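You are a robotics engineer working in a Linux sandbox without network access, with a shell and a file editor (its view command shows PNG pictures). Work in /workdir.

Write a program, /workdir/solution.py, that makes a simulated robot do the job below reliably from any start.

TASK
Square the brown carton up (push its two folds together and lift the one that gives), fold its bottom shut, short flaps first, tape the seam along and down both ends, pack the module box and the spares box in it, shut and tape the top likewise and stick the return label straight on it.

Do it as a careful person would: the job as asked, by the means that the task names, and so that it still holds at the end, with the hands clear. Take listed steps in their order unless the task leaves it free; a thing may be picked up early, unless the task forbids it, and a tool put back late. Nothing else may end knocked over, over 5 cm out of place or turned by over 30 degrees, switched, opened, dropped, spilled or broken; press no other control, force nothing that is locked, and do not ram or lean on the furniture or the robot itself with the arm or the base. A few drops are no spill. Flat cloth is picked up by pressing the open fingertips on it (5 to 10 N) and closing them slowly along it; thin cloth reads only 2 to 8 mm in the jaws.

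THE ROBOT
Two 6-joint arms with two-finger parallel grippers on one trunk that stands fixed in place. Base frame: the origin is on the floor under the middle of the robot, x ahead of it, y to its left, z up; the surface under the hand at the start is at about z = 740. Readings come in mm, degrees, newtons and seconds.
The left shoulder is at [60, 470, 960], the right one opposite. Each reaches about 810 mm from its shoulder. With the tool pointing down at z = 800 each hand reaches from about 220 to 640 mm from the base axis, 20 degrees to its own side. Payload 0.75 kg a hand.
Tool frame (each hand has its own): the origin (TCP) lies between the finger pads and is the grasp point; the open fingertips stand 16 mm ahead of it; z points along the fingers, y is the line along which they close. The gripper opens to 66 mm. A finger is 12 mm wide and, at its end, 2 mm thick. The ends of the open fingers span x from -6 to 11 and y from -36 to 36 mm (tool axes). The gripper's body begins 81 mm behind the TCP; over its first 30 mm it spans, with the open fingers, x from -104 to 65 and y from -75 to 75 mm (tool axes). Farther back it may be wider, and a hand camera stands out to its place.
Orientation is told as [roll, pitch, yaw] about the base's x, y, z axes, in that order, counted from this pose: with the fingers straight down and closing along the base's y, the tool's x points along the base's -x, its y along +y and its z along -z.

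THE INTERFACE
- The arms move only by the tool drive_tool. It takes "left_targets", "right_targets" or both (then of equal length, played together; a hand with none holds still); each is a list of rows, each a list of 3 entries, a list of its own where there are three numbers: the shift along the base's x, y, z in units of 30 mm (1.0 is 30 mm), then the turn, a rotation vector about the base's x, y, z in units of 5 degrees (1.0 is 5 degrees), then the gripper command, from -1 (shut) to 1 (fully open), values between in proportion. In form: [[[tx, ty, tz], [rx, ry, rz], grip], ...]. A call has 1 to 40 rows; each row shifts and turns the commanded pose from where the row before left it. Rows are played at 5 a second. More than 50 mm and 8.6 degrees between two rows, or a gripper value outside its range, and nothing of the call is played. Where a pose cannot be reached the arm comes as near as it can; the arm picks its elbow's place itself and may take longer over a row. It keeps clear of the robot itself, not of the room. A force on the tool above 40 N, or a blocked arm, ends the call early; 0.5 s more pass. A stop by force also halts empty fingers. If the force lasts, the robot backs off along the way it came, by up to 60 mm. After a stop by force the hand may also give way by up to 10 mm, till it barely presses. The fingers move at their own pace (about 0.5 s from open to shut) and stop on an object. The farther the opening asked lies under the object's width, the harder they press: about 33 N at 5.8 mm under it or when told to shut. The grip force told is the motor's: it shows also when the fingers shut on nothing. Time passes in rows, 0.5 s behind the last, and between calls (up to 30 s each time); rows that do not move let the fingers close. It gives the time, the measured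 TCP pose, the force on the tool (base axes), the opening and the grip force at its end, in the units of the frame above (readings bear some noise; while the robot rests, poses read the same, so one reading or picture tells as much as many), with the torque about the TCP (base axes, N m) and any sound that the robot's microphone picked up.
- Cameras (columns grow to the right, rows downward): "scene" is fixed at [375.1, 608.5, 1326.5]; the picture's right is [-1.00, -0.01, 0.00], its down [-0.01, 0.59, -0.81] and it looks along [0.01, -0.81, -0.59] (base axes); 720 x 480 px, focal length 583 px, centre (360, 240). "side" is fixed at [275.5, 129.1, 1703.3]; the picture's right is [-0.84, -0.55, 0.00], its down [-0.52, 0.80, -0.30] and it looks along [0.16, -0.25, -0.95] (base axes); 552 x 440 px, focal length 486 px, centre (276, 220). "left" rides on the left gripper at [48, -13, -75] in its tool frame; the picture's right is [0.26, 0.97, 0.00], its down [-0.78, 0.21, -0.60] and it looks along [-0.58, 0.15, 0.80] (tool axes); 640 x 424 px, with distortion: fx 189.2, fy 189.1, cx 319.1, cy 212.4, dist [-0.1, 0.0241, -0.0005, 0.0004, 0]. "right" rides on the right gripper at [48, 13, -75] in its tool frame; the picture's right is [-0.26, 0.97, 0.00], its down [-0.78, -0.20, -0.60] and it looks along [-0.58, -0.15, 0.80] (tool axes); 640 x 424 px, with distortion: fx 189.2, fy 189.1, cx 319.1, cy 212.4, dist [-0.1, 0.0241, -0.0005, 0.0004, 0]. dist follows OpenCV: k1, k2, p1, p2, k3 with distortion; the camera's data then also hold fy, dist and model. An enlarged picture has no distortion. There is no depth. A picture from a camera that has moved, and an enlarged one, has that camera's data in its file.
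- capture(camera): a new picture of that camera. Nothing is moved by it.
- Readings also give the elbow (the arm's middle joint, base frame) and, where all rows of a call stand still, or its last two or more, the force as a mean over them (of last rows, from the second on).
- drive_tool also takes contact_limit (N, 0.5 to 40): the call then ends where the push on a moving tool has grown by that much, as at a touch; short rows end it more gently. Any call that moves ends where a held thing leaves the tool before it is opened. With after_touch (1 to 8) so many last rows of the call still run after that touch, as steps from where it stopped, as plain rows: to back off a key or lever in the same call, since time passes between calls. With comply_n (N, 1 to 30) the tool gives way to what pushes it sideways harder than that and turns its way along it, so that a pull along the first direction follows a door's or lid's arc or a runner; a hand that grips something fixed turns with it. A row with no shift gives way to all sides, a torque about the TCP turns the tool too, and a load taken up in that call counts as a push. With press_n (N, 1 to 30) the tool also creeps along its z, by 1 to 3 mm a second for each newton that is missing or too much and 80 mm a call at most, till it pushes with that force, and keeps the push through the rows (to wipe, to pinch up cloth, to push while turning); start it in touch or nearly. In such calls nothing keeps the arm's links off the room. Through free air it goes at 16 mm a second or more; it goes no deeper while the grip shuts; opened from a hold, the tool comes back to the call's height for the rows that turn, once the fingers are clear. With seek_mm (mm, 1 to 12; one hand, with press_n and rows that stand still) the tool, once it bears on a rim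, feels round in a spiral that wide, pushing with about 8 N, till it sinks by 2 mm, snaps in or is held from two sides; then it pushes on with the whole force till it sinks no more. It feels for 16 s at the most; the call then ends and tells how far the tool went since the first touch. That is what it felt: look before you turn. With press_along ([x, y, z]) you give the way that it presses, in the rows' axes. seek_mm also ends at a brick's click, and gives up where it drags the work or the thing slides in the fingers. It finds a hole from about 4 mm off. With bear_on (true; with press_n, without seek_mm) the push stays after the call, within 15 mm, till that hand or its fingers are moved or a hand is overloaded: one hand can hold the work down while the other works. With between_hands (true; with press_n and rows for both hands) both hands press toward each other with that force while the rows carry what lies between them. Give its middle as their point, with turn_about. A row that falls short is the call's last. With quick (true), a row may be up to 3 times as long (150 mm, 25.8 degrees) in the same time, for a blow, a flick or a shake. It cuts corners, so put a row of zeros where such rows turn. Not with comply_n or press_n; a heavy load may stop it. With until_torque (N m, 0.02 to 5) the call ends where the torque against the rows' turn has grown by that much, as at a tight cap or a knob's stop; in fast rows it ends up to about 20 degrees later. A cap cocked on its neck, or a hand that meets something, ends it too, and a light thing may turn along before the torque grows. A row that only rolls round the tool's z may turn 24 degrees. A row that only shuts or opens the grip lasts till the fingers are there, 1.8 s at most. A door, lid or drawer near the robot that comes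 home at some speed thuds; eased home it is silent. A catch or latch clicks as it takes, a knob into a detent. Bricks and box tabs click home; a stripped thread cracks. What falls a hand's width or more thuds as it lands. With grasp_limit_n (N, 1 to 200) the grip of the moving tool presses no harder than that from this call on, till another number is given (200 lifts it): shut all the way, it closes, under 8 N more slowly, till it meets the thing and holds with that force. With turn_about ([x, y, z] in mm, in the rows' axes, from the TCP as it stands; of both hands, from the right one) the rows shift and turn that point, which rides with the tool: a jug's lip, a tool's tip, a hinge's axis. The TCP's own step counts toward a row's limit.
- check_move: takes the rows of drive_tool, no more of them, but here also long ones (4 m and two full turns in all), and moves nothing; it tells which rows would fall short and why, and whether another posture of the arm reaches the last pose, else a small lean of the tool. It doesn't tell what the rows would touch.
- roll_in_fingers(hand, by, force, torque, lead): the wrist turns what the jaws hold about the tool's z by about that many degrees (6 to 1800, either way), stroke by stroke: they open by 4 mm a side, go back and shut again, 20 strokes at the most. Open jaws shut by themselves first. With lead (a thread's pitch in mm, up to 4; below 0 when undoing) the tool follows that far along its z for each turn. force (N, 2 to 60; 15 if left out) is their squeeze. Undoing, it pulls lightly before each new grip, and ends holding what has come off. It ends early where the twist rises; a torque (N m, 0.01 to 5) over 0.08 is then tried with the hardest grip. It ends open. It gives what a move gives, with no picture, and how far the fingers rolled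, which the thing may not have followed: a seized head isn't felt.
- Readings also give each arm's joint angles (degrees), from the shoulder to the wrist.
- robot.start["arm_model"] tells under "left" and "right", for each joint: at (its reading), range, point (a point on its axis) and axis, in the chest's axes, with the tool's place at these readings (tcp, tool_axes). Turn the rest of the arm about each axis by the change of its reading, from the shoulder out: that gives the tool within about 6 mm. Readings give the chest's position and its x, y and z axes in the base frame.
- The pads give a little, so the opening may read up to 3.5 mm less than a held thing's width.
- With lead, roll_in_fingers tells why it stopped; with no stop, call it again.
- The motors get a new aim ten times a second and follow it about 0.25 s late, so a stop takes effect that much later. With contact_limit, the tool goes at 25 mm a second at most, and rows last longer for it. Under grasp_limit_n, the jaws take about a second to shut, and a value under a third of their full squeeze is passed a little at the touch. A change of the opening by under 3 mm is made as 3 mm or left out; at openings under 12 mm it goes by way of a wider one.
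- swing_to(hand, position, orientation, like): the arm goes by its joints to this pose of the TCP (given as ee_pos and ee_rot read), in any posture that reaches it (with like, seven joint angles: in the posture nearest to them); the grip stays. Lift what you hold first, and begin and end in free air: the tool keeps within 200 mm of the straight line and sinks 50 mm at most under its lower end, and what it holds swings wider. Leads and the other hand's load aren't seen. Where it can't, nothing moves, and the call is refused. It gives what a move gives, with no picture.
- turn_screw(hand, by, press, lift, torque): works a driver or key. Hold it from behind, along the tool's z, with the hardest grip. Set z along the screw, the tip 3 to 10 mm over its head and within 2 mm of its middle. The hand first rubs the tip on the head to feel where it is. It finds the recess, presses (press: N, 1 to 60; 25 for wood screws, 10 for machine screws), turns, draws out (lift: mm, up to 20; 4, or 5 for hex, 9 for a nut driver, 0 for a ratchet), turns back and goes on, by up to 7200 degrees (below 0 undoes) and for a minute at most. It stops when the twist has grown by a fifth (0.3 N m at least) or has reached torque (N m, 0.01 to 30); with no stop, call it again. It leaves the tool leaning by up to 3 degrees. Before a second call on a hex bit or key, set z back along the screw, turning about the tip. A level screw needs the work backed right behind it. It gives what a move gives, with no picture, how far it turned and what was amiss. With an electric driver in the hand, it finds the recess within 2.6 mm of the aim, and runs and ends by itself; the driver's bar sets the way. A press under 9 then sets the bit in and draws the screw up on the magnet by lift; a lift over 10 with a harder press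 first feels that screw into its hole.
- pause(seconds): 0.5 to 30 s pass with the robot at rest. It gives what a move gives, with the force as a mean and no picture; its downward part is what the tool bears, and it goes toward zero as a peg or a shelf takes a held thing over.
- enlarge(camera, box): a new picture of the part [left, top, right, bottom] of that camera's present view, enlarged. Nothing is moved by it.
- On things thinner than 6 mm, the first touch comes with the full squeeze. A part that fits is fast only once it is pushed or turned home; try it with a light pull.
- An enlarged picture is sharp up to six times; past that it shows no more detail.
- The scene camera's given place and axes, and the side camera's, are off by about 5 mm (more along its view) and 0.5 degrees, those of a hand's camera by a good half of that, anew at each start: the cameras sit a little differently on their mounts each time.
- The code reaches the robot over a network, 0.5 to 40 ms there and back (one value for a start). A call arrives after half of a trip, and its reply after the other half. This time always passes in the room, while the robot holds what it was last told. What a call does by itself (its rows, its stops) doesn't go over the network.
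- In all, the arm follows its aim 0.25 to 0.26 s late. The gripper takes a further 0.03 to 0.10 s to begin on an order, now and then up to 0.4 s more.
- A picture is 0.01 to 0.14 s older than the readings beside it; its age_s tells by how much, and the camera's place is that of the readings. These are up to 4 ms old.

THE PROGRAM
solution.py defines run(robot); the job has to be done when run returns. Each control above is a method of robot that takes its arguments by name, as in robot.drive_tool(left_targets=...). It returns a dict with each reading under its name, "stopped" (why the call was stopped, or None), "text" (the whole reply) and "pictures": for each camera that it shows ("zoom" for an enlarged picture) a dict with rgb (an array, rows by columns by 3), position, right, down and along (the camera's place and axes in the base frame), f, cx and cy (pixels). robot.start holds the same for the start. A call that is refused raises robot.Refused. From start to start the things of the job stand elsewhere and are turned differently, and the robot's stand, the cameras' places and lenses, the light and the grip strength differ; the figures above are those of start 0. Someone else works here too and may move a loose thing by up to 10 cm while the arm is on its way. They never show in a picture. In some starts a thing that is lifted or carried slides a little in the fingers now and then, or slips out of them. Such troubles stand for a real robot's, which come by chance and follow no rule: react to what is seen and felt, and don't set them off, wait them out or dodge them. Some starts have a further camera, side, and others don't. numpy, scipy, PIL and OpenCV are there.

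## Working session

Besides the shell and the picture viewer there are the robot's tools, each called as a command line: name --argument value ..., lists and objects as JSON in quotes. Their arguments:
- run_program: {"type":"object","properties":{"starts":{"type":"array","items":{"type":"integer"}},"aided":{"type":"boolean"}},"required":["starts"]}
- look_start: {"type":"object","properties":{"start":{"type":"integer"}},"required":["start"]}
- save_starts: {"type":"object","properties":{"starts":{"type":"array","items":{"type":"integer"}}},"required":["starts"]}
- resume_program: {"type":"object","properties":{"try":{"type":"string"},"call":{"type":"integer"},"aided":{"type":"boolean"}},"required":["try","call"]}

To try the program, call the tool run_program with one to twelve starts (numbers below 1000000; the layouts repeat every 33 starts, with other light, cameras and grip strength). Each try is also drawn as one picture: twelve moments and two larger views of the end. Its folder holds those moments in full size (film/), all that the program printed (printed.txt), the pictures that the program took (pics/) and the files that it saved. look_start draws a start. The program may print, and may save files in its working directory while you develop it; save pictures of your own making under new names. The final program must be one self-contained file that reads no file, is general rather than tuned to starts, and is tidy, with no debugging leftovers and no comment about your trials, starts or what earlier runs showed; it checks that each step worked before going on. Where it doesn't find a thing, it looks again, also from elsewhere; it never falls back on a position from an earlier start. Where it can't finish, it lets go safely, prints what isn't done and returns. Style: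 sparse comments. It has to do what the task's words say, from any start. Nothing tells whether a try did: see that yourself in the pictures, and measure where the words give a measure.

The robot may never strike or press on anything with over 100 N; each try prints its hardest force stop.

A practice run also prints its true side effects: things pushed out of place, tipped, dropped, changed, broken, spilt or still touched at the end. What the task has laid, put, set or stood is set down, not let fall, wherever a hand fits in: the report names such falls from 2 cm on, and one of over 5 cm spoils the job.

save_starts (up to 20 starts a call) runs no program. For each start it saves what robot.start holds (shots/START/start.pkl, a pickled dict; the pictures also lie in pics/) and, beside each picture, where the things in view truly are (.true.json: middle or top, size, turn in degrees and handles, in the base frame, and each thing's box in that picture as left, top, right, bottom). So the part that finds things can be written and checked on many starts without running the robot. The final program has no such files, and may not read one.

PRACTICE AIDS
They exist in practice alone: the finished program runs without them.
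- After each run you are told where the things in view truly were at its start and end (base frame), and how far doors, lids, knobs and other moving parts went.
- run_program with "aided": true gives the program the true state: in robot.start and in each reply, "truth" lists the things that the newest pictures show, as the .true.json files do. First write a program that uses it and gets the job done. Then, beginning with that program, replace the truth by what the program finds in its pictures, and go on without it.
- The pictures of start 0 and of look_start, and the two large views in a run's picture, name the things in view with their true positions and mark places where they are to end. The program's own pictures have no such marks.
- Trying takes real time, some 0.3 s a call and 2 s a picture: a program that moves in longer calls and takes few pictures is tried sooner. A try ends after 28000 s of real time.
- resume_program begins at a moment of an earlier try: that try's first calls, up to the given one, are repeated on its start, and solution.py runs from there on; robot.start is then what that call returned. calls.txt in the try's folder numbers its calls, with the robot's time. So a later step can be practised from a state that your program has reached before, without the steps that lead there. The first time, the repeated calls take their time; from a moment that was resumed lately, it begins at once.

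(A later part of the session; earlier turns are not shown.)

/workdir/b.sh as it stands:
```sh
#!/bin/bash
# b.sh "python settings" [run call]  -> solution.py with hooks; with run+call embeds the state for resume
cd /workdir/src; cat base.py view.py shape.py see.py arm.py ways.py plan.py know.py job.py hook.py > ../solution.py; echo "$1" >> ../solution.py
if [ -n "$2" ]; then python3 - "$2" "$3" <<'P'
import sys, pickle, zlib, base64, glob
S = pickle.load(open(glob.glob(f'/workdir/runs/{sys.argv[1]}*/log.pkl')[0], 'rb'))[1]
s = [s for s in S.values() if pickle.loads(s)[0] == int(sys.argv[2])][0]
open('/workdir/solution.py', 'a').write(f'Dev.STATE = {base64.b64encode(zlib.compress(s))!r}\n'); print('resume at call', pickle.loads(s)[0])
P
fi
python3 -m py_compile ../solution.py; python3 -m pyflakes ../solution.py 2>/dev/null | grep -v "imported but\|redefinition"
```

```bash
cd /workdir; cat src/view.py src/shape.py src/see.py
```

```text
# ---------------------------------------------------------------- pictures

HUES = {'card': (0.23, 0.33), 'bench': (-0.25, 0.13), 'green': (-0.62, 0.40), 'tape': (0.42, 0.78),
        'pink': (0.42, -0.06), 'blue': (-0.45, -0.36), 'pale': (-0.17, -0.15), 'grey': (0.0, 0.02)}
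COLOURS = [*HUES, 'dark', 'white']


def colours(*names): return A([c in names for c in COLOURS], np.float32)


def chroma(rgb):
    x = np.log(rgb + 4.0)
    return x[..., :2] - x[..., 1:]


def sample(image, uv):
    uv = uv.astype(np.float32)
    parts = [cv2.remap(image[..., i:i + 4], uv, None, cv2.INTER_LINEAR) for i in range(0, image.shape[2], 4)]
    return np.dstack(parts)


class Camera:
    """`error` holds what is amiss in the joints that carry the camera, in the arm's foot and in the mount."""

    def __init__(self, name):
        self.name, self.error, self.gain = name, np.zeros(18), np.ones(3, np.float32)
        self.sigma = A([1, 0.7, 1, 3, 2.5, 4, 4, 2.5, 2.5, 0.25, 0.25, 0, 2, 2, 4, 0.3, 0.3, 0.3] if name in HANDS else
                       [0] * 12 + [3, 3, 7, 0.4, 0.4, 0.4])

    def balance(self, pictures):
        """Set the colours and the brightness by the bench."""
        rgb = np.concatenate([cv2.blur(p, (5, 5))[::4, ::4].reshape(-1, 3) for p in pictures]).astype(np.float32)
        rgb = rgb[rgb[:, 1] > 45]
        hue = HUES['bench']
        for reach in (0.2, 0.15, 0.1, 0.07):
            near = norm(chroma(rgb) - hue) < reach
            if near.sum() < 200:
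                return
            hue = np.median(chroma(rgb[near]), axis=0)
        red, blue = np.exp((HUES['bench'] - hue) * [1, -1])
        self.gain = A([red, 1, blue], np.float32) * 115 / np.median(rgb[near, 1]).astype(np.float32)


class View:
    """A picture, and where it was taken from."""

    def __init__(self, picture, camera, q=None, read=np.eye(4)):
        self.camera, self.q, self.rgb, self.sorted = camera, q, picture['rgb'], None
        self.f, self.c = A([picture['f'], picture.get('fy', picture['f'])]), A([picture['cx'], picture['cy']])
        self.dist = A(picture.get('dist', np.zeros(5)), float)
        R = Rotation.from_matrix(np.column_stack([picture[k] for k in ('right', 'down', 'along')])).as_matrix()
        self.mount = inv(read) @ tf(picture['position'], R)

    def hand(self, error=None):
        error = self.camera.error if error is None else error
        return np.eye(4) if self.q is None else foot(self.camera.name, error) @ fk(self.camera.name, self.q + error[:6])

    def pose(self, error=None):
        error = self.camera.error if error is None else error
        return self.hand(error) @ nudge(self.mount, error[12:])

    def project(self, X, T=None):
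        T = self.pose() if T is None else T
        d = (np.asarray(X, float) - T[:3, 3]) @ T[:3, :3]
        x = d[..., :2] / np.maximum(d[..., 2:], 1e-3)
        k1, k2, p1, p2, k3 = self.dist
        r2, a, b = np.minimum((x**2).sum(-1, keepdims=True), 9.0), x[..., :1], x[..., 1:]
        skew = np.concatenate([2 * p1 * a * b + p2 * (r2 + 2 * a * a), p1 * (r2 + 2 * b * b) + 2 * p2 * a * b], -1)
        return (x * (1 + r2 * (k1 + r2 * (k2 + r2 * k3))) + skew * (r2 < 9)) * self.f + self.c

    def image(self):
        """For each pixel, its share in each of COLOURS, and then its red, green and blue."""
        if self.sorted is None:
            rgb = cv2.GaussianBlur(self.rgb * self.camera.gain, (0, 0), 0.6)
            top, hue = rgb.max(-1, keepdims=True), chroma(rgb)
            fade = np.clip(top / (top + 12) / 0.89, 0.3, 1)
            d = np.dstack([((hue - fade * A(c, np.float32))**2).sum(-1) for c in HUES.values()])
            p = np.exp((d.min(-1, keepdims=True) - d) / 0.01)
            black = np.clip((46 - top) / 12, 0, 1)
            p = (1 - black) * p / p.sum(-1, keepdims=True) + black * np.eye(len(HUES))[-1]
            dark, white = np.clip((85 - top) / 20, 0, 1), np.clip((top - 120) / 25, 0, 1)
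            pale, grey = p[..., -2:-1], p[..., -1:]
            self.sorted = np.dstack([p[..., :-2], pale * (1 - dark), grey * (1 - dark - white), (pale + grey) * dark,
                                     grey * white, rgb]).astype(np.float32)
        return self.sorted

    def shows(self, X):
        """The colours seen at a grid of points."""
        return sample(self.image()[..., :-3], np.clip(self.project(X), -9, 9999))

# ---------------------------------------------------------------- shapes

CUBE = A([[x, y, z] for x in (-1, 1) for y in (-1, 1) for z in (-1, 1)], float)[
    [[0, 1, 3, 2], [4, 6, 7, 5], [0, 4, 5, 1], [2, 3, 7, 6], [0, 2, 6, 4], [1, 5, 7, 3]]]
TINTED = colours(*COLOURS[:7])
SURFACES = {'card': (colours('card', 'tape'), TINTED - colours('card', 'tape')),
            'pink': (colours('pink'), TINTED - colours('pink')),
            'green': (colours('green'), TINTED - colours('green')),
            'blue': (colours('blue'), TINTED - colours('blue', 'pale')),
            'tape': (colours('tape'), TINTED - colours('tape')),
            'dark': (colours('dark'), colours('bench')),
            'white': (colours('white', 'grey'), colours('dark', 'bench', 'card', 'tape')),
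            'other': (colours(), colours())}
INSIDE, OUTSIDE = A(list(SURFACES.values())).transpose(1, 0, 2)


def block(centre, size): return CUBE * A(size) / 2 + centre


def drum(centre, radius, z0, z1, n=20):
    a = np.arange(n + 1) * 360 / n
    low, high = (np.column_stack([centre[0] + radius * cd(a), centre[1] + radius * sd(a), 0 * a + z]) for z in (z0, z1))
    return A([[low[i], low[i + 1], high[i + 1], high[i]] for i in range(n)] +
             [[[*centre[:2], z1], *high[i:i + 3]] for i in range(0, n, 2)])


def rims(faces, gap):
    """Points along the edges of these faces."""
    ends = zip(faces.reshape(-1, 3), np.roll(faces, -1, 1).reshape(-1, 3))
    return np.vstack([np.linspace(a, b, int(norm(b - a) / gap) + 1, endpoint=False) for a, b in ends])


def cloud(faces, gap): return np.unique(rims(faces, gap).round(), axis=0)


def circle(centre, radius):
    a = np.arange(0, 360, 18)
    return np.column_stack([cd(a), sd(a)]) * radius + centre


def border(centre, size):
    corners = A([[-1, -1], [1, -1], [1, 1], [-1, 1], [-1, -1]]) * A(size) / 2 + centre
    return np.vstack([np.linspace(a, b, int(norm(b - a) * 16 / sum(size)) + 2, endpoint=False) for a, b in zip(corners, corners[1:])])


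class Thing:
    """A thing on the bench at `x` (x, y, yaw). `parts` are its faces, `stencil` is how it looks from above."""

    def __init__(self, name, period, parts, stencil=(), level=17.0):
        self.name, self.period, self.parts, self.stencil, self.level = name, period, parts, stencil, level
        self.x, self.sigma = None, A([15.0, 15, 8])
        self.kinds = np.concatenate([[list(SURFACES).index(kind)] * len(faces) for kind, faces in parts])
        self.local = np.concatenate([faces for _, faces in parts])

    def pose(self, x=None): return place(self.x if x is None else x)
    def faces(self, x): return at(self.pose(x), self.local)


def box(name, colour, size):
    size = A(size, float)
    thing = Thing(name, 180, [(colour, block([0, 0, size[2] / 2], size))],
                  [(colours(colour), border(0, size[:2] - 3)), (colours(colour, 'white', 'grey'), border(0, size[:2] - 30)),
                   (SURFACES[colour][1], border(0, size[:2] + 40))], size[2] * 0.7)
    thing.size = size
    return thing


ROLLER, ROLL, HANDLE = A([141.5, -51, 0]), A([35, 9, 0]), A([-89.5, -17.5, 0])


def tape_gun():
    mid = A([0, 0, 29])
    strip = block(mid, [105, 1, 48]) @ rz(-42).T + [112, -3, 0]
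    plate = A([[[-45, -30, 2], [135, -58, 2], [60, 30, 2], [-45, 12, 2]]], float)
    return Thing('tape gun', 360,
                 [('blue', block(HANDLE + mid, [128, 19.5, 30])), ('tape', drum(ROLL, 53.8, 5, 53)), ('blue', drum(ROLL, 37, 52, 53.5)),
                  ('other', drum(ROLLER, 12.5, 5, 53, 8)), ('other', strip), ('other', plate)],
                 [(colours('tape'), circle(ROLL[:2], 47)), (colours('blue'), circle(ROLL[:2], 22)),
                  (colours('blue'), border(HANDLE[:2], (110, 6))), (SURFACES['blue'][1], border(HANDLE[:2] - [15, 0], (135, 60)))], 45.0)


def label_feeder():
    return Thing('label feeder', 360, [('dark', block([0, 37, 37], [118, 108, 74])), ('white', block([0, 0, 75], [64.5, 101, 0.4]))],
                 [(colours('white', 'grey'), border(0, (52, 88))), (colours('dark'), border([0, 44], (96, 76))[10:]),
                  (TINTED, border([0, 20], (165, 185)))], 75.0)


def return_label(): return Thing('label', 180, [('white', block(0, [64.5, 101, 0.4]))])


def flat_carton(x=None):
    carton = Thing('carton', 180, [('card', block([69.5, 0, 6], [335, 238, 8]))],
                   [(colours('card'), border([70, 0], (315, 218))), (SURFACES['card'][1], border([70, 0], (360, 262)))], 10.0)
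    carton.x, carton.state = x, 'flat'
    return carton


class Tube(Thing):
    """The opened carton. Behind its place, `x` has the angle of its walls, then how far the flaps at its
    free end are folded in: those at -y, +x, +y and -x."""

    def __init__(self, state, x, square=90.0, flaps=(0, 0, 0, 0), taped=False):
        self.name, self.state, self.taped, self.period = 'carton', state, taped, 180
        self.x = A([*x[:3], square, *flaps], float)
        self.sigma = A([15, 15, 8, 0 if state == 'upright' or taped else 6] + [0 if state == 'lying' or taped else 10] * 4, float)
        self.kinds = np.zeros(72, int)
        size = A([207, 240 if state == 'lying' else 147])
        self.stencil, self.level = [(SURFACES['card'][0], border(0, size - 20)), (SURFACES['card'][1], border(0, size + 50))], 10.0

    def middle(self, x=None):
        x = self.x if x is None else x
        if self.state == 'lying':
            return place(x) @ tf([70 * cd(x[3]), 0, 3.5 + 70 * sd(x[3])], rx(90))
        return up(place(x), 120 if self.state == 'inverted' else 51.5)

    def rim(self, x=None): return up(self.middle(x), 48)

    def face(self, yaw):
        """Of the two equal ways to name the carton's sides, take the one nearer to that yaw."""
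        if abs(wrap(self.x[2] - yaw)) > 90:
            self.x[4:] = np.roll(self.x[4:], 2)
        self.x[2] = yaw + wrap(self.x[2] - yaw, 180)

    def faces(self, x):
        corners = A([[u * 100 + v * 70 * cd(x[3]), v * 70 * sd(x[3]), 0] for u, v in ((-1, -1), (1, -1), (1, 1), (-1, 1))])
        out, M = [], self.middle(x)
        for i, (p, q) in enumerate(zip(corners, np.roll(corners, -1, 0))):
            u, length, high = unit(q - p), norm(q - p), 44.5 if i % 2 else 48
            wall = M @ tf((p + q) / 2 + 1.75 * np.cross(u, EZ), np.column_stack([u, np.cross(EZ, u), EZ]))
            out.append(at(wall, block(0, [length + 2, 3.5, 2 * high])))
            for s, a in ((1, x[4 + i]), (-1, 90 if self.state == 'upright' else 0)):
                out.append(at(wall @ tf([0, 0, s * high], rx(-s * a)), block([0, 0, s * (119 - high) / 2], [length - 4, 3.5, 119 - high])))
        return np.concatenate(out)


def variants(carton):
    """The states that the carton may have got into."""
    x, state = carton.x[:3], carton.state
    if state in ('flat', 'lying'):
        return [flat_carton(x), *(Tube('lying', x, a) for a in (20, 50, 85)), Tube('inverted', x, 85)]
    if carton.taped:
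        return [Tube('upright', x)] if state == 'inverted' else []
    return [Tube(state, x, 88, flaps * 2) for flaps in ((-25, 0), (0, 50), (55, 85), (90, 90))]


class Held(Thing):
    """A thing that rides with the tool; `x` is how it has slid in the fingers."""

    def __init__(self, thing, hand, in_hand):
        super().__init__(thing.name, thing.period, thing.parts)
        self.hand, self.in_hand, self.x, self.sigma = hand, in_hand, np.zeros(6), A([5, 1, 5, 1, 6, 1.0])

    def pose(self, x=None): return nudge(self.hand, self.x if x is None else x) @ self.in_hand


BODY = cloud(np.vstack([block([0, 0, -94], [36, 146, 32]), block([47.5, 0, -87.5], [35, 60, 45]),
                        block([-61, 0, -117.5], [86, 48, 45]), block([0, 0, -170], [60, 60, 120])]), 20)


def hand_cloud(way, opening=0.0):
    fingers = [[x, s * (opening / 2 + 2 + 0.445 * min(d, 70)), 16 - d] for d in range(0, 90, 14) for s in (-1, 1) for x in (-4 - d / 7, 9 + d / 10)]
    return np.vstack([at(T, np.vstack([BODY, fingers])) for T in dense(way, 25, 12)])


OUTLINE = hand_cloud([np.eye(4)], 66)


def arm_cloud(h, Q, outline=OUTLINE):
    """Points on the whole arm at each of these joint angles."""
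    out = []
    for T, P, _ in (chain(h, q) for q in Q):
        links = np.vstack([np.linspace(P[0], P[2], 7), np.linspace(P[2], P[3], 7)])
        out += [at(T, outline), (links[:, None] + 40 * np.vstack([np.eye(3), -np.eye(3)])).reshape(-1, 3)]
    return np.vstack(out)


def swept(h, way, outline=OUTLINE):
    return arm_cloud(h, [q for q in (ik(h, T) for T in dense(way, 40, 15)) if q is not None], outline)


def gap(P, Q): return min(cKDTree(P).query(Q, distance_upper_bound=100)[0].min(), 100)

# ---------------------------------------------------------------- finding things

CELL = 5.0
GRID = np.dstack(np.meshgrid(np.arange(100, 801, CELL), np.arange(-800, 701, CELL), indexing='ij'))


def level(z): return np.dstack([GRID, np.full(GRID.shape[:2], z)])


def cells(image, P):
    """The values of a map of the bench at these points."""
    i = np.clip(np.rint((P[..., :2] - GRID[0, 0]) / CELL), 0, A(GRID.shape[:2]) - 1).astype(int)
    return image[i[..., 0], i[..., 1]]


def spot(views, thing, near=None, within=150):
    """Match a thing's stencil with what the views show from above; returns its place and the share that matched."""
    shown = sum(v.shows(level(BENCH + thing.level)) for v in views)
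    known = np.max([TINTED, colours('white')] + [c for c, _ in thing.stencil], axis=0)
    plan = shown / np.maximum(shown @ known, 0.7 + 0.1 * len(views))[..., None]
    maps = [(plan @ c).astype(np.float32) for c, _ in thing.stencil]
    likely = cv2.blur(maps[0], (21, 21))[::2, ::2] * (1 if near is None else norm(GRID[::2, ::2] - near[:2]) < within)
    P = GRID[::2, ::2][likely >= max(0.3 * likely.max(), 0.01)]
    best = A([0.0, 0, 0]), 0.0
    for yaw in np.arange(-180, thing.period - 180, 7.5) if len(P) else ():
        shares = [cells(m, P[:, None] + points @ rz(yaw)[:2, :2].T).mean(1) for m, (_, points) in zip(maps, thing.stencil)]
        share = np.prod(shares, axis=0)**(1 / len(maps))
        if share.max() > best[1]:
            best = A([*P[share.argmax()], yaw]), share.max()
    return best


def first_hit(faces, eye, rays):
    """The nearest face that each ray meets (-1 for none), and how far along the ray."""
    n = np.cross(faces[:, 2] - faces[:, 0], faces[:, 3] - faces[:, 1])
    slope = rays @ n.T
    t = ((faces[:, 0] - eye) * n).sum(1) / np.where(np.abs(slope) < 1e-9, 1e-9, slope)
    hit = t > 0
    for i in range(4):
        m = np.cross(n, faces[:, (i + 1) % 4] - faces[:, i])
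        hit &= ((eye - faces[:, i]) * m).sum(1) + t * (rays @ m.T) >= 0
    t = np.where(hit, t, np.inf)
    return np.where(hit.any(1), t.argmin(1), -1), t.min(1)


def on_edges(faces, edge, s):
    a, b = faces.reshape(-1, 3)[edge], np.roll(faces, -1, 1).reshape(-1, 3)[edge]
    return a + s[:, None] * (b - a)


def outline(view, T, faces, kinds):
    """Points where a face borders on another surface: edge, place along it, pixel and outward normal."""
    eye, side = T[:3, 3], (np.roll(faces, -1, 1) - faces).reshape(-1, 3)
    count = np.minimum(norm(side) * view.f[0] / np.maximum(norm(faces.reshape(-1, 3) + side / 2 - eye), 60) / 6 + 0.7, 30).astype(int)
    edge = np.repeat(np.arange(len(side)), count)
    s = (np.arange(len(edge)) - np.repeat(np.cumsum(count) - count, count) + 0.5) / np.repeat(count, count)
    X = on_edges(faces, edge, s)
    uv = view.project(X, T)
    keep = ((X - eye) @ T[:3, 2] > 0.45 * norm(X - eye)) & (uv > 5).all(1) & (uv < A(view.rgb.shape[1::-1]) - 6).all(1)
    edge, s, X, uv = edge[keep], s[keep], X[keep], uv[keep]
    out = np.cross(side[edge], X - eye)
    out *= (0.02 / np.maximum(norm(out), 1e-9) * np.sign(((X - faces.mean(1)[edge // 4]) * out).sum(1)))[:, None]
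    inner, outer = (first_hit(faces, eye, X - eye + k * out)[0] for k in (-1, 1))
    keep = (inner == edge // 4) & ((outer < 0) | (kinds[outer] != kinds[inner])) & INSIDE[kinds[inner]].any(1)
    along = view.project(X + 0.01 * side[edge], T) - uv
    normal = along[:, ::-1] * [1, -1] / np.maximum(norm(along), 1e-9)[:, None]
    normal *= np.sign(((view.project(X + out, T) - uv) * normal).sum(1))[:, None]
    return edge[keep], s[keep], uv[keep], normal[keep]


def find_edges(view, uv, normal, kinds, reach, w=3):
    """How far along each normal the edge lies in the picture, how clear it is, and whether the place is in plain view."""
    t = np.arange(-reach - w, reach + w + 1.0)
    P, side = uv[:, None] + t[:, None] * normal[:, None], normal[:, None, ::-1] * [1, -1]
    line = sum(sample(view.image(), P + k * side) for k in (-1, 0, 1)) / 3
    own, other = (np.einsum('ijk,ik->ij', line[..., :-3], m[kinds]) for m in (INSIDE, OUTSIDE))
    n = len(t) - 2 * w
    score = sum(own[:, k:k + n] for k in range(w)) * sum(other[:, w + 1 + k:w + 1 + k + n] for k in range(w)) / w**2
    t, step = t[w:-w], norm(line[:, w + 1:w + 1 + n, -3:] - line[:, w - 1:w - 1 + n, -3:])**2
    best = (score * np.exp(-0.2 * (t / reach)**2)).argmax(1)
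    step *= np.abs(np.arange(n) - best[:, None]) <= 2
    return (step * t).sum(1) / np.maximum(step.sum(1), 1e-6), score[np.arange(len(uv)), best], (own + other).mean(1) > 0.7


def jacobian(f, x):
    r = f(x)
    return r, np.column_stack([(f(x + 0.01 * e) - r) / 0.01 for e in np.eye(len(x))])


def fit(views, things, cameras=(), reaches=(16, 10, 6, 4, 3), others=()):
    """Move the things, and correct the cameras, till the outlines lie on the edges in the pictures."""
    x = np.concatenate([t.x for t in things] + [c.error for c in cameras])
    prior = np.concatenate([t.x for t in things] + [0 * c.error for c in cameras])
    sigma = np.concatenate([t.sigma for t in [*things, *cameras]])
    cuts, free = np.cumsum([len(t.sigma) for t in [*things, *cameras]])[:-1], sigma > 0
    kinds = np.concatenate([t.kinds for t in [*things, *others]])
    owner = np.concatenate([[i] * len(t.kinds) for i, t in enumerate([*things, *others])])

    def scene(values):
        x[free] = values
        parts = np.split(x, cuts)
        errors = dict(zip(cameras, parts[len(things):]))
        return (np.concatenate([t.faces(p) for t, p in zip(things, parts)] + [t.faces(t.x) for t in others]),
                [v.pose(errors.get(v.camera)) for v in views])

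    def misses(values):
        faces, poses = scene(values)
        return np.concatenate([((v.project(on_edges(faces, edge, s), T) - uv) * normal).sum(1)
                               for v, T, (edge, s, uv, normal, _) in zip(views, poses, found)])

    now = x[free]
    for reach in reaches:
        faces, poses = scene(now)
        found, absent = [], []
        for v, T in zip(views, poses):
            edge, s, uv, normal = outline(v, T, faces, kinds)
            off, score, plain = find_edges(v, uv, normal, kinds[edge // 4], reach) if len(uv) else (s, s, s > 0)
            absent += list(owner[edge // 4][plain & (score <= 0.25)])
            keep = (score > 0.25) & (owner[edge // 4] < len(things))
            found.append([a[keep] for a in (edge, s, uv + off[:, None] * normal, normal, score)])
        score = np.concatenate([f[4] for f in found])
        r, J = jacobian(misses, now)
        step = 0 * now
        for c in np.geomspace(reach, max(0.8, reach / 6), 8):
            weight = score / (1 + ((r + J @ step) / c)**2)**2 / max(1.5, reach / 3)**2
            H = (J.T * weight) @ J + np.diag(sigma[free]**-2.0)
            step = -np.linalg.solve(H, (J.T * weight) @ r + (now - prior[free]) / sigma[free]**2)
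        now = now + step
    x[free] = now
    doubt = np.zeros(len(x))
    doubt[free] = np.sqrt(np.diag(np.linalg.inv(H)))
    good = owner[np.concatenate([f[0] for f in found]) // 4][np.abs(r + J @ step) < 2]
    fit.r = r + J @ step; fit.found = found; fit.H = H
    for i, (thing, part, spread) in enumerate(zip(things, np.split(x, cuts), np.split(doubt, cuts))):
        thing.x, thing.doubt, thing.support = part, spread, int((good == i).sum())
        thing.match = thing.support / (thing.support + absent.count(i) + 5)
    for camera, part in zip(cameras, np.split(x, cuts)[len(things):]):
        camera.error = part


def align(views, things):
    """A first correction of the cameras, from where each picture by itself shows the things."""
    cameras = list(dict.fromkeys(v.camera for v in views))
    seen = []
    for v in views:
        for i, thing in enumerate(things):
            x, share = spot([v], thing)
            if share > 0.72:
                X = at(place(x), [*thing.stencil[0][1].mean(0), thing.level])
                seen.append((v, i, v.project(X), X))
    start = A([np.median([X for _, k, _, X in seen if k == i] or [np.zeros(3)], axis=0) for i in range(len(things))])
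    sigma = np.concatenate([np.tile([60, 60, 1], len(things))] + [c.sigma + 1e-6 for c in cameras])

    def misses(u):
        x = u * sigma
        errors, places = dict(zip(cameras, x[start.size:].reshape(len(cameras), -1))), start + x[:start.size].reshape(-1, 3)
        return np.concatenate([(v.project(places[i], v.pose(errors[v.camera])) - uv) * 150 / v.f for v, i, uv, _ in seen])

    if len(seen) < 8:
        return
    u = np.zeros(len(sigma))
    for c in (30, 20, 10, 6, 4, 4):
        r, J = jacobian(misses, u)
        weight = np.repeat(1 / (1 + (norm(r.reshape(-1, 2)) / c)**2)**2, 2) / 4
        u -= np.linalg.solve((J.T * weight) @ J + np.eye(len(u)), (J.T * weight) @ r + u)
    align.seen, align.r = seen, norm(r.reshape(-1, 2))
    for camera, error in zip(cameras, (u * sigma)[start.size:].reshape(len(cameras), -1)):
        camera.error = error


def heights(views, things):
    """The bench's front edge, and how high whatever else may stand: space is free where bench shows through it."""
    Z = A([1, 15, 30, 45, 65, 90, 120, 160, 210, 280.0])
    free = np.zeros((len(Z), *GRID.shape[:2]), bool)
    for v in views:
        clear, T = (v.image()[..., :-3] @ colours('bench') > 0.7).astype(np.uint8), v.pose()
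        for face in np.concatenate([t.faces(t.x) for t in things]):
            if ((face - T[:3, 3]) @ T[:3, 2] > 0.4 * norm(face - T[:3, 3])).all():
                rim = v.project(rims(face[None], 20), T).round().astype(np.int32)
                cv2.polylines(cv2.fillPoly(clear, [rim], 1), [rim], True, 1, 9)
        clear = cv2.erode(clear, np.ones((5, 5))).astype(np.float32)[..., None]
        for i, z in enumerate(Z):
            free[i] |= sample(clear, np.clip(v.project(level(BENCH + z), T), -9, 9999))[..., 0] > 0.9
    free[-1] = True
    x, y = GRID[:, 0, 0], GRID[0, :, 1]
    bench = cv2.morphologyEx(free[0].astype(np.uint8), cv2.MORPH_OPEN, np.ones((7, 7)))
    front = np.median(x[bench[:, np.abs(y + 100) < 300].argmax(0)])
    right = y[bench[np.abs(x - front - 150) < 100].argmax(1)].max()
    return front, (Z[free.argmax(0)] - 1) * (GRID > [front + 20, right + 30]).all(-1)


class Room:
    """How far points keep from what stands on the bench, up to 30 mm."""

    def __init__(self, unknown, things):
        relief = np.where(unknown > 0, unknown + BENCH, 0).astype(np.float32)
        for face in (face for t in things for face in t.faces(t.x)):
            cover = np.zeros_like(relief)
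            cv2.fillConvexPoly(cover, ((face[:, :2] - GRID[0, 0]) / CELL * 16).astype(np.int32)[:, ::-1].copy(), face[:, 2].max(), shift=4)
            relief = np.maximum(relief, cover)
        self.reliefs = np.dstack([cv2.dilate(relief, cv2.getStructuringElement(cv2.MORPH_ELLIPSE, (n, n))) for n in range(1, 13, 2)])
        self.wide = cv2.dilate(relief, cv2.getStructuringElement(cv2.MORPH_ELLIPSE, (17, 17))).clip(
            np.where(GRID[..., 0] < TRUNK[0] + 10, TRUNK[1] - 10, BENCH + 35))

    def floor(self, P): return cells(self.wide, P) + 20

    def __call__(self, P):
        return np.maximum(P[..., 2:] - cells(self.reliefs, P), CELL * np.arange(6)).min(-1).clip(0, 30)
```

```bash
cd /workdir; ./b.sh "Dev.tries = 3; Dev.watch=('lift_fold',)"; cat L; cat dev/st.py; cat /tmp/a.py | head -60
```

```text
#!/bin/bash
# L run from [to]
awk -v a=${2:-0} -v b=${3:-9999} '{n=substr($1,2)+0; if (n>=a && n<=b) print}' runs/$1*/log.txt | grep -v "tour:" | sed -e 's/ 0d / /g; s/-0\b/0/g; s/ w0.0//g; s/w66.0/o/g; s/w65.[0-9]/o/g; s/(the readings are.*//' | cut -c1-${W:-200}
import glob, time, sys, json
from PIL import Image
for f in 'base view shape see arm ways plan know job hook'.split(): exec(open(f'/workdir/src/{f}.py').read())
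np.set_printoptions(suppress=True, linewidth=220, precision=1)
def rundir(run): return glob.glob(f'/workdir/runs/{run}*')[0]
def state(run, n):
    S = pickle.load(open(rundir(run) + '/log.pkl', 'rb'))[1]
    d = thaw([s for s in S.values() if pickle.loads(s)[0] == n][0])[2]
    job = object.__new__(Job); job.__dict__.update(d); return job
def sees(run): return thaw(open(rundir(run) + '/log.pkl', 'rb').read())[0]
def pics(run):
    shots = pickle.load(open(rundir(run) + '/log.pkl', 'rb'))[2]
    files = sorted(glob.glob(rundir(run) + '/pics/*.png'), key=lambda f: int(f.split('/')[-1].split('_')[0]))[-len(shots):]
    assert all(f.endswith(c + '.png') for f, (_, c) in zip(files, shots))
    return {n: f for f, (n, _) in zip(files, shots)}
def rgb(f): return A(Image.open(f).convert('RGB'))
def lit(run, views):
    P = pics(run)
    for v in views: v.rgb = rgb(P[v.n])
    return views
def sheet(ims, cols, out='/tmp/o.png'):
    h, w = max(i.shape[0] for i in ims), max(i.shape[1] for i in ims); W = np.zeros((h * -(-len(ims) // cols), w * cols, 3), np.uint8)
    for k, i in enumerate(ims): W[k // cols * h:k // cols * h + i.shape[0], k % cols * w:k % cols * w + i.shape[1]] = i
    Image.fromarray(W).save(out)
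exec(open('/workdir/dev/st.py').read())
def test(run, n, shift=None, var=True):
    e=[e for e in sees(run) if e['n']==n][0]; views=lit(run,e['views']); th=e['thing']
    if not isinstance(th,Tube) and th.name=='carton': th.state='flat'
    if isinstance(th,Tube): th.taped=not th.sigma[3:].any()
    j=object.__new__(Job); j.things=lambda *a: e['others']
    if shift is not None: th.x=th.x.copy(); th.x[:3]+=shift
    print(run,n,'true',e['true'].round())
    for t in [th]+(variants(th) if var else []):
        x0=t.x.copy(); t0=time.time(); ok=_locate(j,t,views,250)
        print('  ',t.state,x0[3:6].round(),'->',t.x.round(),f'm{t.match:.2f} s{t.score:.0f} {time.time()-t0:.1f}s')
test('096_start0',129); test('094',425); test('096_start1',135); test('096_start3',113)
for sh in ([70,40,10],[-30,-80,-15]):
    test('096_start1',135,sh,False); test('096_start1',154,sh,False); test('095',532,sh,False); test('093',386,sh,False)
```

run_program --starts '[0,1,2,3]' --aided true

```text
start 0: the program ran to its end; ended at 392 s after 244 calls; force stops 0; side effects: none; picture: runs/097_start0/film.png
truly, at the start (base frame, mm): brown carton middle [447.0, -181.0, 742.0], turned -125.0 degrees; module box middle [360.0, -5.0, 755.0], turned -3.0 degrees; brown carton inside top [413.0, -157.0, 813.0], turned -125.0 degrees; spares box middle [361.0, 160.0, 756.0], turned 100.0 degrees; return label middle [484.0, 142.0, 815.0], turned -106.0 degrees; label feeder middle [516.0, 133.0, 777.0], turned -106.0 degrees; brown carton back bottom flap middle [298.0, -247.0, 751.0], turned to 0.0 degrees (shut 90.0, open 0.0); brown carton left bottom flap middle [399.0, -110.0, 748.0], turned to 0.0 degrees (shut 90.0, open 0.0); brown carton front bottom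 flap middle [379.0, -133.0, 742.0], turned to 0.0 degrees (shut 90.0, open 0.0); brown carton back wall middle [366.0, -295.0, 751.0], turned to 178.0 degrees (shut 90.0, open 0.0); brown carton left wall middle [464.0, -156.0, 748.0], turned to 2.0 degrees (shut 90.0, open 0.0); brown carton back top flap middle [435.0, -344.0, 751.0], turned to 0.0 degrees (shut 90.0, open 0.0); brown carton left top flap middle [530.0, -203.0, 748.0], turned to 0.0 degrees (shut 90.0, open 0.0); brown carton front top flap middle [515.0, -229.0, 742.0], turned to 0.0 degrees (shut 90.0, open 0.0); power socket middle [375.0, 310.0, 749.0], turned 3.0 degrees; guide pin middle [440.0, 310.0, 753.0], turned -87.0 degrees
truly, at the end (base frame, mm): brown carton middle [370.0, -10.0, 742.0], turned -95.0 degrees; module box middle [271.0, 257.0, 755.0], turned -91.0 degrees; brown carton inside top [328.0, -6.0, 814.0], turned -95.0 degrees; spares box middle [360.0, 163.0, 756.0], turned 100.0 degrees; return label middle [484.0, 142.0, 815.0], turned -106.0 degrees; brown carton back bottom flap middle [274.0, -133.0, 794.0], turned to 0.3 degrees (shut 90.0, open 0.0); brown carton back wall middle [358.0, -141.0, 794.0], turned to 159.8 degrees (shut 90.0, open 0.0); brown carton left bottom flap middle [293.0, 32.0, 769.0], turned to 0.6 degrees (shut 90.0, open 0.0); brown carton back top flap middle [441.0, -148.0, 794.0], turned to -0.5 degrees (shut 90.0, open 0.0); brown carton left wall middle [373.0, 25.0, 770.0], turned to 20.2 degrees (shut 90.0, open 0.0); brown carton front bottom flap middle [286.0, -2.0, 742.0], turned to 0.1 degrees (shut 90.0, open 0.0); brown carton left top flap middle [452.0, 18.0, 769.0], turned to 1.3 degrees (shut 90.0, open 0.0); label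 feeder middle [516.0, 133.0, 777.0], turned -106.0 degrees; power socket middle [375.0, 310.0, 749.0], turned 3.0 degrees; brown carton front top flap middle [453.0, -17.0, 742.0], turned to -0.0 degrees (shut 90.0, open 0.0); guide pin middle [440.0, 310.0, 753.0], turned -87.0 degrees
truly, parts that move: brown carton back bottom flap turns from 90 (shut) to 0 (open) degrees: 0 at the start, 0 to 0.3 on the way, 0.3 at the end; brown carton left bottom flap turns from 90 (shut) to 0 (open) degrees: 0 at the start, 0 to 0.6 on the way, 0.6 at the end; brown carton front bottom flap turns from 90 (shut) to 0 (open) degrees: 0 at the start, -0.1 to 0.1 on the way, 0.1 at the end; brown carton back wall turns from 90 (shut) to 0 (open) degrees: 178 at the start, 97.1 to 178 on the way, 159.8 at the end; brown carton left wall turns from 90 (shut) to 0 (open) degrees: 2 at the start, 2 to 82.9 on the way, 20.2 at the end; brown carton back top flap turns from 90 (shut) to 0 (open) degrees: 0 at the start, -0.5 to 0.2 on the way, -0.5 at the end; brown carton left top flap turns from 90 (shut) to 0 (open) degrees: 0 at the start, 0 to 1.3 on the way, 1.3 at the end; brown carton front top flap turns from 90 (shut) to 0 (open) degrees: 0 at the start, 0 to 0.3 on the way, -0 at the end
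[130] 1 the walls do not stand square
[193] 1 the walls do not stand square
[239] 1 the walls do not stand square
Not done 1

start 1: the program ran to its end; ended at 488 s after 277 calls; force stops 0; side effects: none; picture: runs/097_start1/film.png
truly, at the start (base frame, mm): brown carton middle [426.0, -99.0, 742.0], turned -57.0 degrees; module box middle [409.0, 139.0, 755.0], turned -25.0 degrees; brown carton inside top [390.0, -122.0, 813.0], turned -57.0 degrees; spares box middle [367.0, 277.0, 756.0], turned 149.0 degrees; return label middle [566.0, 150.0, 815.0], turned -96.0 degrees; brown carton left bottom flap middle [342.0, -118.0, 748.0], turned to 0.0 degrees (shut 90.0, open 0.0); brown carton front bottom flap middle [356.0, -145.0, 742.0], turned to 0.0 degrees (shut 90.0, open 0.0); brown carton left top flap middle [476.0, -30.0, 748.0], turned to 0.0 degrees (shut 90.0, open 0.0); brown carton left wall middle [409.0, -74.0, 748.0], turned to 2.0 degrees (shut 90.0, open 0.0); label feeder middle [598.0, 147.0, 777.0], turned -96.0 degrees; brown carton front top flap middle [496.0, -53.0, 742.0], turned to 0.0 degrees (shut 90.0, open 0.0); brown carton back bottom flap middle [432.0, -262.0, 751.0], turned to 0.0 degrees (shut 90.0, open 0.0); brown carton back wall middle [503.0, -216.0, 751.0], turned to 178.0 degrees (shut 90.0, open 0.0); brown carton right bottom flap middle [452.0, -285.0, 744.0], turned to -0.0 degrees (shut 90.0, open 0.0); power socket middle [425.0, 410.0, 749.0], turned 3.0 degrees; brown carton right wall middle [519.0, -241.0, 744.0], turned to 2.0 degrees (shut 90.0, open 0.0)
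truly, at the end (base frame, mm): brown carton middle [387.0, -210.0, 859.0], turned -42.0 degrees; module box middle [489.0, 297.0, 755.0], turned -45.0 degrees; brown carton inside top [435.0, -157.0, 901.0], turned -42.0 degrees; spares box middle [367.0, 277.0, 756.0], turned 149.0 degrees; return label middle [566.0, 150.0, 815.0], turned -96.0 degrees; brown carton front bottom flap middle [390.0, -207.0, 942.0], turned to 7.6 degrees (shut 90.0, open 0.0); brown carton back bottom flap middle [469.0, -129.0, 929.0], turned to 52.9 degrees (shut 90.0, open 0.0); brown carton right bottom flap middle [487.0, -202.0, 904.0], turned to 88.6 degrees (shut 90.0, open 0.0); brown carton left bottom flap middle [387.0, -116.0, 905.0], turned to 87.1 degrees (shut 90.0, open 0.0); brown carton back wall middle [488.0, -108.0, 859.0], turned to 92.6 degrees (shut 90.0, open 0.0); brown carton right wall middle [513.0, -227.0, 859.0], turned to 87.4 degrees (shut 90.0, open 0.0); brown carton left wall middle [362.0, -90.0, 859.0], turned to 87.4 degrees (shut 90.0, open 0.0); brown carton front top flap middle [387.0, -210.0, 775.0], turned to -0.4 degrees (shut 90.0, open 0.0); brown carton right top flap middle [513.0, -227.0, 779.0], turned to -0.0 degrees (shut 90.0, open 0.0); brown carton back top flap middle [487.0, -109.0, 775.0], turned to 1.6 degrees (shut 90.0, open 0.0); brown carton left top flap middle [362.0, -90.0, 779.0], turned to 0.0 degrees (shut 90.0, open 0.0)
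truly, parts that move: brown carton left bottom flap turns from 90 (shut) to 0 (open) degrees: 0 at the start, 0 to 112.6 on the way, 87.1 at the end; brown carton front bottom flap turns from 90 (shut) to 0 (open) degrees: 0 at the start, 0 to 12.9 on the way, 7.6 at the end; brown carton left top flap turns from 90 (shut) to 0 (open) degrees: 0 at the start, 0 to 0 on the way, 0 at the end; brown carton left wall turns from 90 (shut) to 0 (open) degrees: 2 at the start, 2 to 135 on the way, 87.4 at the end; brown carton front top flap turns from 90 (shut) to 0 (open) degrees: 0 at the start, -2.2 to 3.9 on the way, -0.4 at the end; brown carton back bottom flap turns from 90 (shut) to 0 (open) degrees: 0 at the start, 0 to 90.3 on the way, 52.9 at the end; brown carton back wall turns from 90 (shut) to 0 (open) degrees: 178 at the start, 45 to 178 on the way, 92.6 at the end; brown carton right bottom flap turns from 90 (shut) to 0 (open) degrees: -0 at the start, -0 to 112.9 on the way, 88.6 at the end
[195] 3 the right arm cannot get there
[244] 3 the card is not between the fingers
[272] 3 the card is not between the fingers
Not done 3

start 2: the program ran to its end; ended at 346 s after 224 calls; force stops 1, the hardest at 40 N; side effects: none; picture: runs/097_start2/film.png
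truly, at the start (base frame, mm): brown carton middle [378.0, -168.0, 742.0], turned -40.0 degrees; module box middle [423.0, 44.0, 755.0], turned 16.0 degrees; brown carton inside top [351.0, -201.0, 813.0], turned -40.0 degrees; spares box middle [375.0, 216.0, 756.0], turned -129.0 degrees; return label middle [575.0, 125.0, 815.0], turned -97.0 degrees; brown carton left wall middle [355.0, -149.0, 748.0], turned to 2.0 degrees (shut 90.0, open 0.0); brown carton left bottom flap middle [303.0, -211.0, 748.0], turned to 0.0 degrees (shut 90.0, open 0.0); brown carton front bottom flap middle [324.0, -233.0, 742.0], turned to 0.0 degrees (shut 90.0, open 0.0); brown carton left top flap middle [406.0, -88.0, 748.0], turned to 0.0 degrees (shut 90.0, open 0.0); brown carton front top flap middle [431.0, -104.0, 742.0], turned to 0.0 degrees (shut 90.0, open 0.0); brown carton back wall middle [485.0, -258.0, 751.0], turned to 178.0 degrees (shut 90.0, open 0.0); label feeder middle [608.0, 121.0, 777.0], turned -97.0 degrees; brown carton back bottom flap middle [432.0, -322.0, 751.0], turned to 0.0 degrees (shut 90.0, open 0.0); brown carton back top flap middle [539.0, -193.0, 751.0], turned to 0.0 degrees (shut 90.0, open 0.0); power socket middle [375.0, 360.0, 749.0], turned 3.0 degrees; guide pin middle [440.0, 360.0, 753.0], turned -87.0 degrees
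truly, at the end (base frame, mm): brown carton middle [376.0, -132.0, 742.0], turned -113.0 degrees; module box middle [514.0, 242.0, 755.0], turned 45.0 degrees; brown carton inside top [338.0, -116.0, 813.0], turned -113.0 degrees; spares box middle [375.0, 216.0, 756.0], turned -129.0 degrees; return label middle [575.0, 125.0, 815.0], turned -97.0 degrees; brown carton left wall middle [414.0, -43.0, 814.0], turned to 86.4 degrees (shut 90.0, open 0.0); brown carton left top flap middle [488.0, -73.0, 814.0], turned to 0.0 degrees (shut 90.0, open 0.0); brown carton left bottom flap middle [341.0, -12.0, 814.0], turned to 0.0 degrees (shut 90.0, open 0.0); brown carton right wall middle [335.0, -230.0, 813.0], turned to 86.4 degrees (shut 90.0, open 0.0); brown carton right bottom flap middle [262.0, -199.0, 813.0], turned to 0.0 degrees (shut 90.0, open 0.0); brown carton right top flap middle [409.0, -261.0, 813.0], turned to 0.0 degrees (shut 90.0, open 0.0); brown carton back wall middle [373.0, -140.0, 885.0], turned to 93.6 degrees (shut 90.0, open 0.0); brown carton front top flap middle [454.0, -165.0, 742.0], turned to 0.0 degrees (shut 90.0, open 0.0); brown carton front bottom flap middle [299.0, -100.0, 742.0], turned to 0.2 degrees (shut 90.0, open 0.0); brown carton back bottom flap middle [296.0, -108.0, 885.0], turned to 0.0 degrees (shut 90.0, open 0.0); brown carton back top flap middle [450.0, -173.0, 885.0], turned to 0.0 degrees (shut 90.0, open 0.0)
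truly, parts that move: brown carton left wall turns from 90 (shut) to 0 (open) degrees: 2 at the start, 2 to 135 on the way, 86.4 at the end; brown carton left bottom flap turns from 90 (shut) to 0 (open) degrees: 0 at the start, 0 to 0 on the way, 0 at the end; brown carton front bottom flap turns from 90 (shut) to 0 (open) degrees: 0 at the start, 0 to 0.2 on the way, 0.2 at the end; brown carton left top flap turns from 90 (shut) to 0 (open) degrees: 0 at the start, 0 to 0 on the way, 0 at the end; brown carton front top flap turns from 90 (shut) to 0 (open) degrees: 0 at the start, 0 to 0 on the way, 0 at the end; brown carton back wall turns from 90 (shut) to 0 (open) degrees: 178 at the start, 45 to 178 on the way, 93.6 at the end; brown carton back bottom flap turns from 90 (shut) to 0 (open) degrees: 0 at the start, 0 to 0 on the way, 0 at the end; brown carton back top flap turns from 90 (shut) to 0 (open) degrees: 0 at the start, 0 to 0 on the way, 0 at the end
[114] 1 the left hand feels nothing under it
[189] 1 stopped in row 17 (right hand): the force on the tool passed its limit at 40 N (the readings are from after th
[219] 1 the left hand feels nothing under it
Not done 1

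start 3: the program ran to its end; ended at 370 s after 229 calls; force stops 1, the hardest at 40 N; side effects: rc carton back is still touched; rc carton left bottom is still touched; picture: runs/097_start3/film.png
truly, at the start (base frame, mm): brown carton middle [384.0, -143.0, 742.0], turned -80.0 degrees; module box middle [240.0, 130.0, 755.0], turned -74.0 degrees; brown carton inside top [342.0, -151.0, 813.0], turned -80.0 degrees; spares box middle [359.0, 167.0, 756.0], turned -24.0 degrees; return label middle [470.0, 93.0, 815.0], turned -104.0 degrees; label feeder middle [502.0, 85.0, 777.0], turned -104.0 degrees; brown carton left bottom flap middle [300.0, -128.0, 748.0], turned to 0.0 degrees (shut 90.0, open 0.0); brown carton front bottom flap middle [301.0, -158.0, 742.0], turned to 0.0 degrees (shut 90.0, open 0.0); brown carton left wall middle [378.0, -114.0, 748.0], turned to 2.0 degrees (shut 90.0, open 0.0); brown carton left top flap middle [457.0, -100.0, 748.0], turned to 0.0 degrees (shut 90.0, open 0.0); brown carton back bottom flap middle [326.0, -296.0, 751.0], turned to 0.0 degrees (shut 90.0, open 0.0); brown carton back wall middle [409.0, -281.0, 751.0], turned to 178.0 degrees (shut 90.0, open 0.0); brown carton front top flap middle [466.0, -128.0, 742.0], turned to 0.0 degrees (shut 90.0, open 0.0); brown carton back top flap middle [491.0, -266.0, 751.0], turned to 0.0 degrees (shut 90.0, open 0.0); power socket middle [325.0, 360.0, 749.0], turned 3.0 degrees; guide pin middle [390.0, 360.0, 753.0], turned -87.0 degrees
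truly, at the end (base frame, mm): brown carton middle [317.0, -21.0, 742.0], turned -75.0 degrees; module box middle [245.0, 269.0, 755.0], turned -90.0 degrees; brown carton inside top [277.0, -32.0, 813.0], turned -75.0 degrees; spares box middle [362.0, 209.0, 756.0], turned -22.0 degrees; return label middle [470.0, 93.0, 815.0], turned -104.0 degrees; brown carton right wall middle [339.0, -102.0, 812.0], turned to 104.7 degrees (shut 90.0, open 0.0); brown carton right bottom flap middle [262.0, -123.0, 812.0], turned to 0.3 degrees (shut 90.0, open 0.0); brown carton back wall middle [308.0, 13.0, 881.0], turned to 75.3 degrees (shut 90.0, open 0.0); brown carton back bottom flap middle [227.0, -8.0, 881.0], turned to 0.1 degrees (shut 90.0, open 0.0); brown carton right top flap middle [416.0, -82.0, 812.0], turned to 0.3 degrees (shut 90.0, open 0.0); brown carton back top flap middle [389.0, 35.0, 881.0], turned to 0.1 degrees (shut 90.0, open 0.0); brown carton front bottom flap middle [236.0, -43.0, 742.0], turned to 0.9 degrees (shut 90.0, open 0.0); brown carton left wall middle [287.0, 95.0, 811.0], turned to 104.7 degrees (shut 90.0, open 0.0); brown carton left bottom flap middle [210.0, 73.0, 811.0], turned to 1.3 degrees (shut 90.0, open 0.0); brown carton left top flap middle [364.0, 115.0, 811.0], turned to 0.1 degrees (shut 90.0, open 0.0); label feeder middle [502.0, 85.0, 777.0], turned -104.0 degrees
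truly, parts that move: brown carton left bottom flap turns from 90 (shut) to 0 (open) degrees: 0 at the start, 0 to 5.2 on the way, 1.3 at the end; brown carton front bottom flap turns from 90 (shut) to 0 (open) degrees: 0 at the start, -1.2 to 0.9 on the way, 0.9 at the end; brown carton left wall turns from 90 (shut) to 0 (open) degrees: 2 at the start, 2 to 135 on the way, 104.7 at the end; brown carton left top flap turns from 90 (shut) to 0 (open) degrees: 0 at the start, 0 to 0.1 on the way, 0.1 at the end; brown carton back bottom flap turns from 90 (shut) to 0 (open) degrees: 0 at the start, 0 to 0.1 on the way, 0.1 at the end; brown carton back wall turns from 90 (shut) to 0 (open) degrees: 178 at the start, 45 to 178 on the way, 75.3 at the end; brown carton front top flap turns from 90 (shut) to 0 (open) degrees: 0 at the start, 0 to 0 on the way, 0 at the end; brown carton back top flap turns from 90 (shut) to 0 (open) degrees: 0 at the start, 0 to 0.1 on the way, 0.1 at the end
[95] 1 an arm fell short of its goal
[172] 1 the walls do not stand square
[224] 1 stopped in row 18 (right hand): the force on the tool passed its limit at 40 N (the readings are from after th
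Not done 1
```

```bash
cd /workdir; W=170 ./L 097_start0 85 135
```

```text
[85] push_f:1479 l [388 -61 764] e[-2 1 -4] F[4 -4 1] | r [313 -421 756] e[0 -1 -1] F[-5 3 3]
[86] push_f:1479 l [390 -62 766] e[0 0 -2] F[-7 6 3] | r [313 -420 759] e[1 0 1] F[5 -2 -8]
[89] SEE carton flat [367 -169 -103] m0.90 s116 err [4 -1 1] z740 a2 up1.00
[90] push_f:1481 l [391 -65 748] e[1 -1 3] F[-9 10 6] | r [312 -416 744] e[-1 2 -1] F[-3 1 6]
[91] push_f:1482 l [390 -64 747] e[1 -1 3] F[-8 9 6]
[92] push_f:1482 l [391 -65 746] e[1 -2 4] F[-4 4 5]
[93] push_f:1482 l [391 -65 745] e[1 -2 4] F[-7 8 5]
[94] push_f:1482 l [391 -65 743] e[1 -2 4] F[-7 7 5]
[95] push_f:1482 l [391 -65 741] e[1 -2 3] F[-8 9 5]
[96] push_f:1482 l [391 -65 741] e[1 -2 5] F[-9 10 7]
[97] push_f:1483 l [391 -64 741] e[1 -1 0] F[11 -13 0]
[98] push_f:1487 r [313 -416 743] e[0 2 -1] F[-4 0 5]
[99] push_f:1487 r [315 -417 742] e[2 1 0] F[-3 0 3]
[100] push_f:1487 r [315 -417 741] e[1 1 0] F[-2 0 8]
[101] push_f:1487 r [315 -417 740] e[2 1 1] F[-7 -1 17]
[102] push_f:1488 r [315 -407 747] e[-1 1 1] F[0 1 2]
[103] push_f:1489 r [314 -407 744] e[-1 1 -2] F[-5 2 6]
[104] push_f:1489 r [317 -409 747] e[2 -1 1] F[1 -1 -7]
[105] push_f:1489 r [313 -408 745] e[-2 0 -1] F[1 1 3]
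[106] push_f:1490 r [315 -400 745] e[-2 0 -1] 1d F[2 -1 5]
[107] push_f:1491 l [389 -63 741] e[-1 0 0] F[3 0 2] | r [314 -397 745] e[-3 3 -1] 1d F[1 -4 1]
[108] push_f:1492 r [318 -396 765] e[0 1 1] 1d F[4 -6 -8]
[109] push_f:1493 l [391 -61 741] e[1 2 1] 1d F[-1 10 5] | r [316 -393 767] e[-2 3 3] 1d F[3 -13 -5]
[110] push_f:1494 l [387 -63 741] e[-3 0 1] 1d F[-6 12 6] | r [314 -393 794] e[-4 5 0] 1d F[2 -4 -7]
[111] lift_f:1501 l [375 -71 741] e[-15 -8 1] 2d F[-5 4 3] | r [329 -335 867] e[-2 3 0] F[0 0 -7]
[112]  true [344 -239 747] yaw-100 rise-1 a2
[113] lift_f:1502 r [344 -268 883] e[-1 1 -1] 1d F[-1 -1 -5]
[114]  true [344 -239 746] yaw-100 rise0 a2
[115] lift_f:1503 r [345 -272 880] e[0 -3 -4] 1d F[3 1 2]
[116]  true [344 -239 746] yaw-100 rise0 a2
[117] lift_f:1504 l [415 37 928] e[4 2 -1] 1d F[1 -2 -4]
[118]  true [344 -239 746] yaw-100 rise0 a2
[119] lift_f:1505 r [355 -214 862] e[-3 -4 -9] 1d F[-7 -4 2]
[120]  true [344 -239 746] yaw-100 rise0 a2
[121] lift_f:1506 r [370 -147 797] e[-2 -3 -6] 1d F[-4 -3 4]
[122]  true [344 -239 746] yaw-100 rise0 a2
[123] lift_f:1507 r [331 -338 863] e[0 -1 -3] 1d F[2 1 2]
[124]  true [344 -239 746] yaw-100 rise0 a2
[125] lift_f:1508 r [323 -369 955] e[-1 -2 -2] F[1 1 -6]
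[126]  true [344 -239 746] yaw-100 rise0 a2
[127] review:1314 l [312 -64 1008] e[0 -1 -3] F[3 -5 -3] | r [275 -263 1011] e[-1 -1 0] F[1 -1 -4]
[130] SEE carton lying [367 -170 -102 85 0 0 0 0] m0.28 s18 LOST err [10 0 -2 83 0 0 0 0] z740 a2 up1.00
[130] SEE carton flat [360 -172 -100] m0.97 s180 err [4 -2 1] z740 a2 up1.00
[130] SEE carton lying [361 -171 -100 2 0 0 0 0] m0.96 s188 err [4 -1 0 0 0 0 0 0] z740 a2 up1.00
[130] SEE carton lying [367 -170 -102 50 0 0 0 0] m0.46 s52 LOST err [10 0 -2 48 0 0 0 0] z740 a2 up1.00
[130] SEE carton lying [367 -170 -102 85 0 0 0 0] m0.28 s18 LOST err [10 0 -2 83 0 0 0 0] z740 a2 up1.00
[130] SEE carton inverted [367 -170 -102 85 0 0 0 0] m0.31 s23 LOST err [23 69 -2 83 0 0 0 0] z746 up0.000
[130] TROUBLE the walls do not stand square square_up:1472
[133] MARK let_go
[134] let_go:1792 l [301 -42 1045] e[0 0 -6] 1d F[3 -6 -3]
[135] let_go:1792 r [257 -281 1056] e[0 0 1] 1d F[2 1 -6]
```

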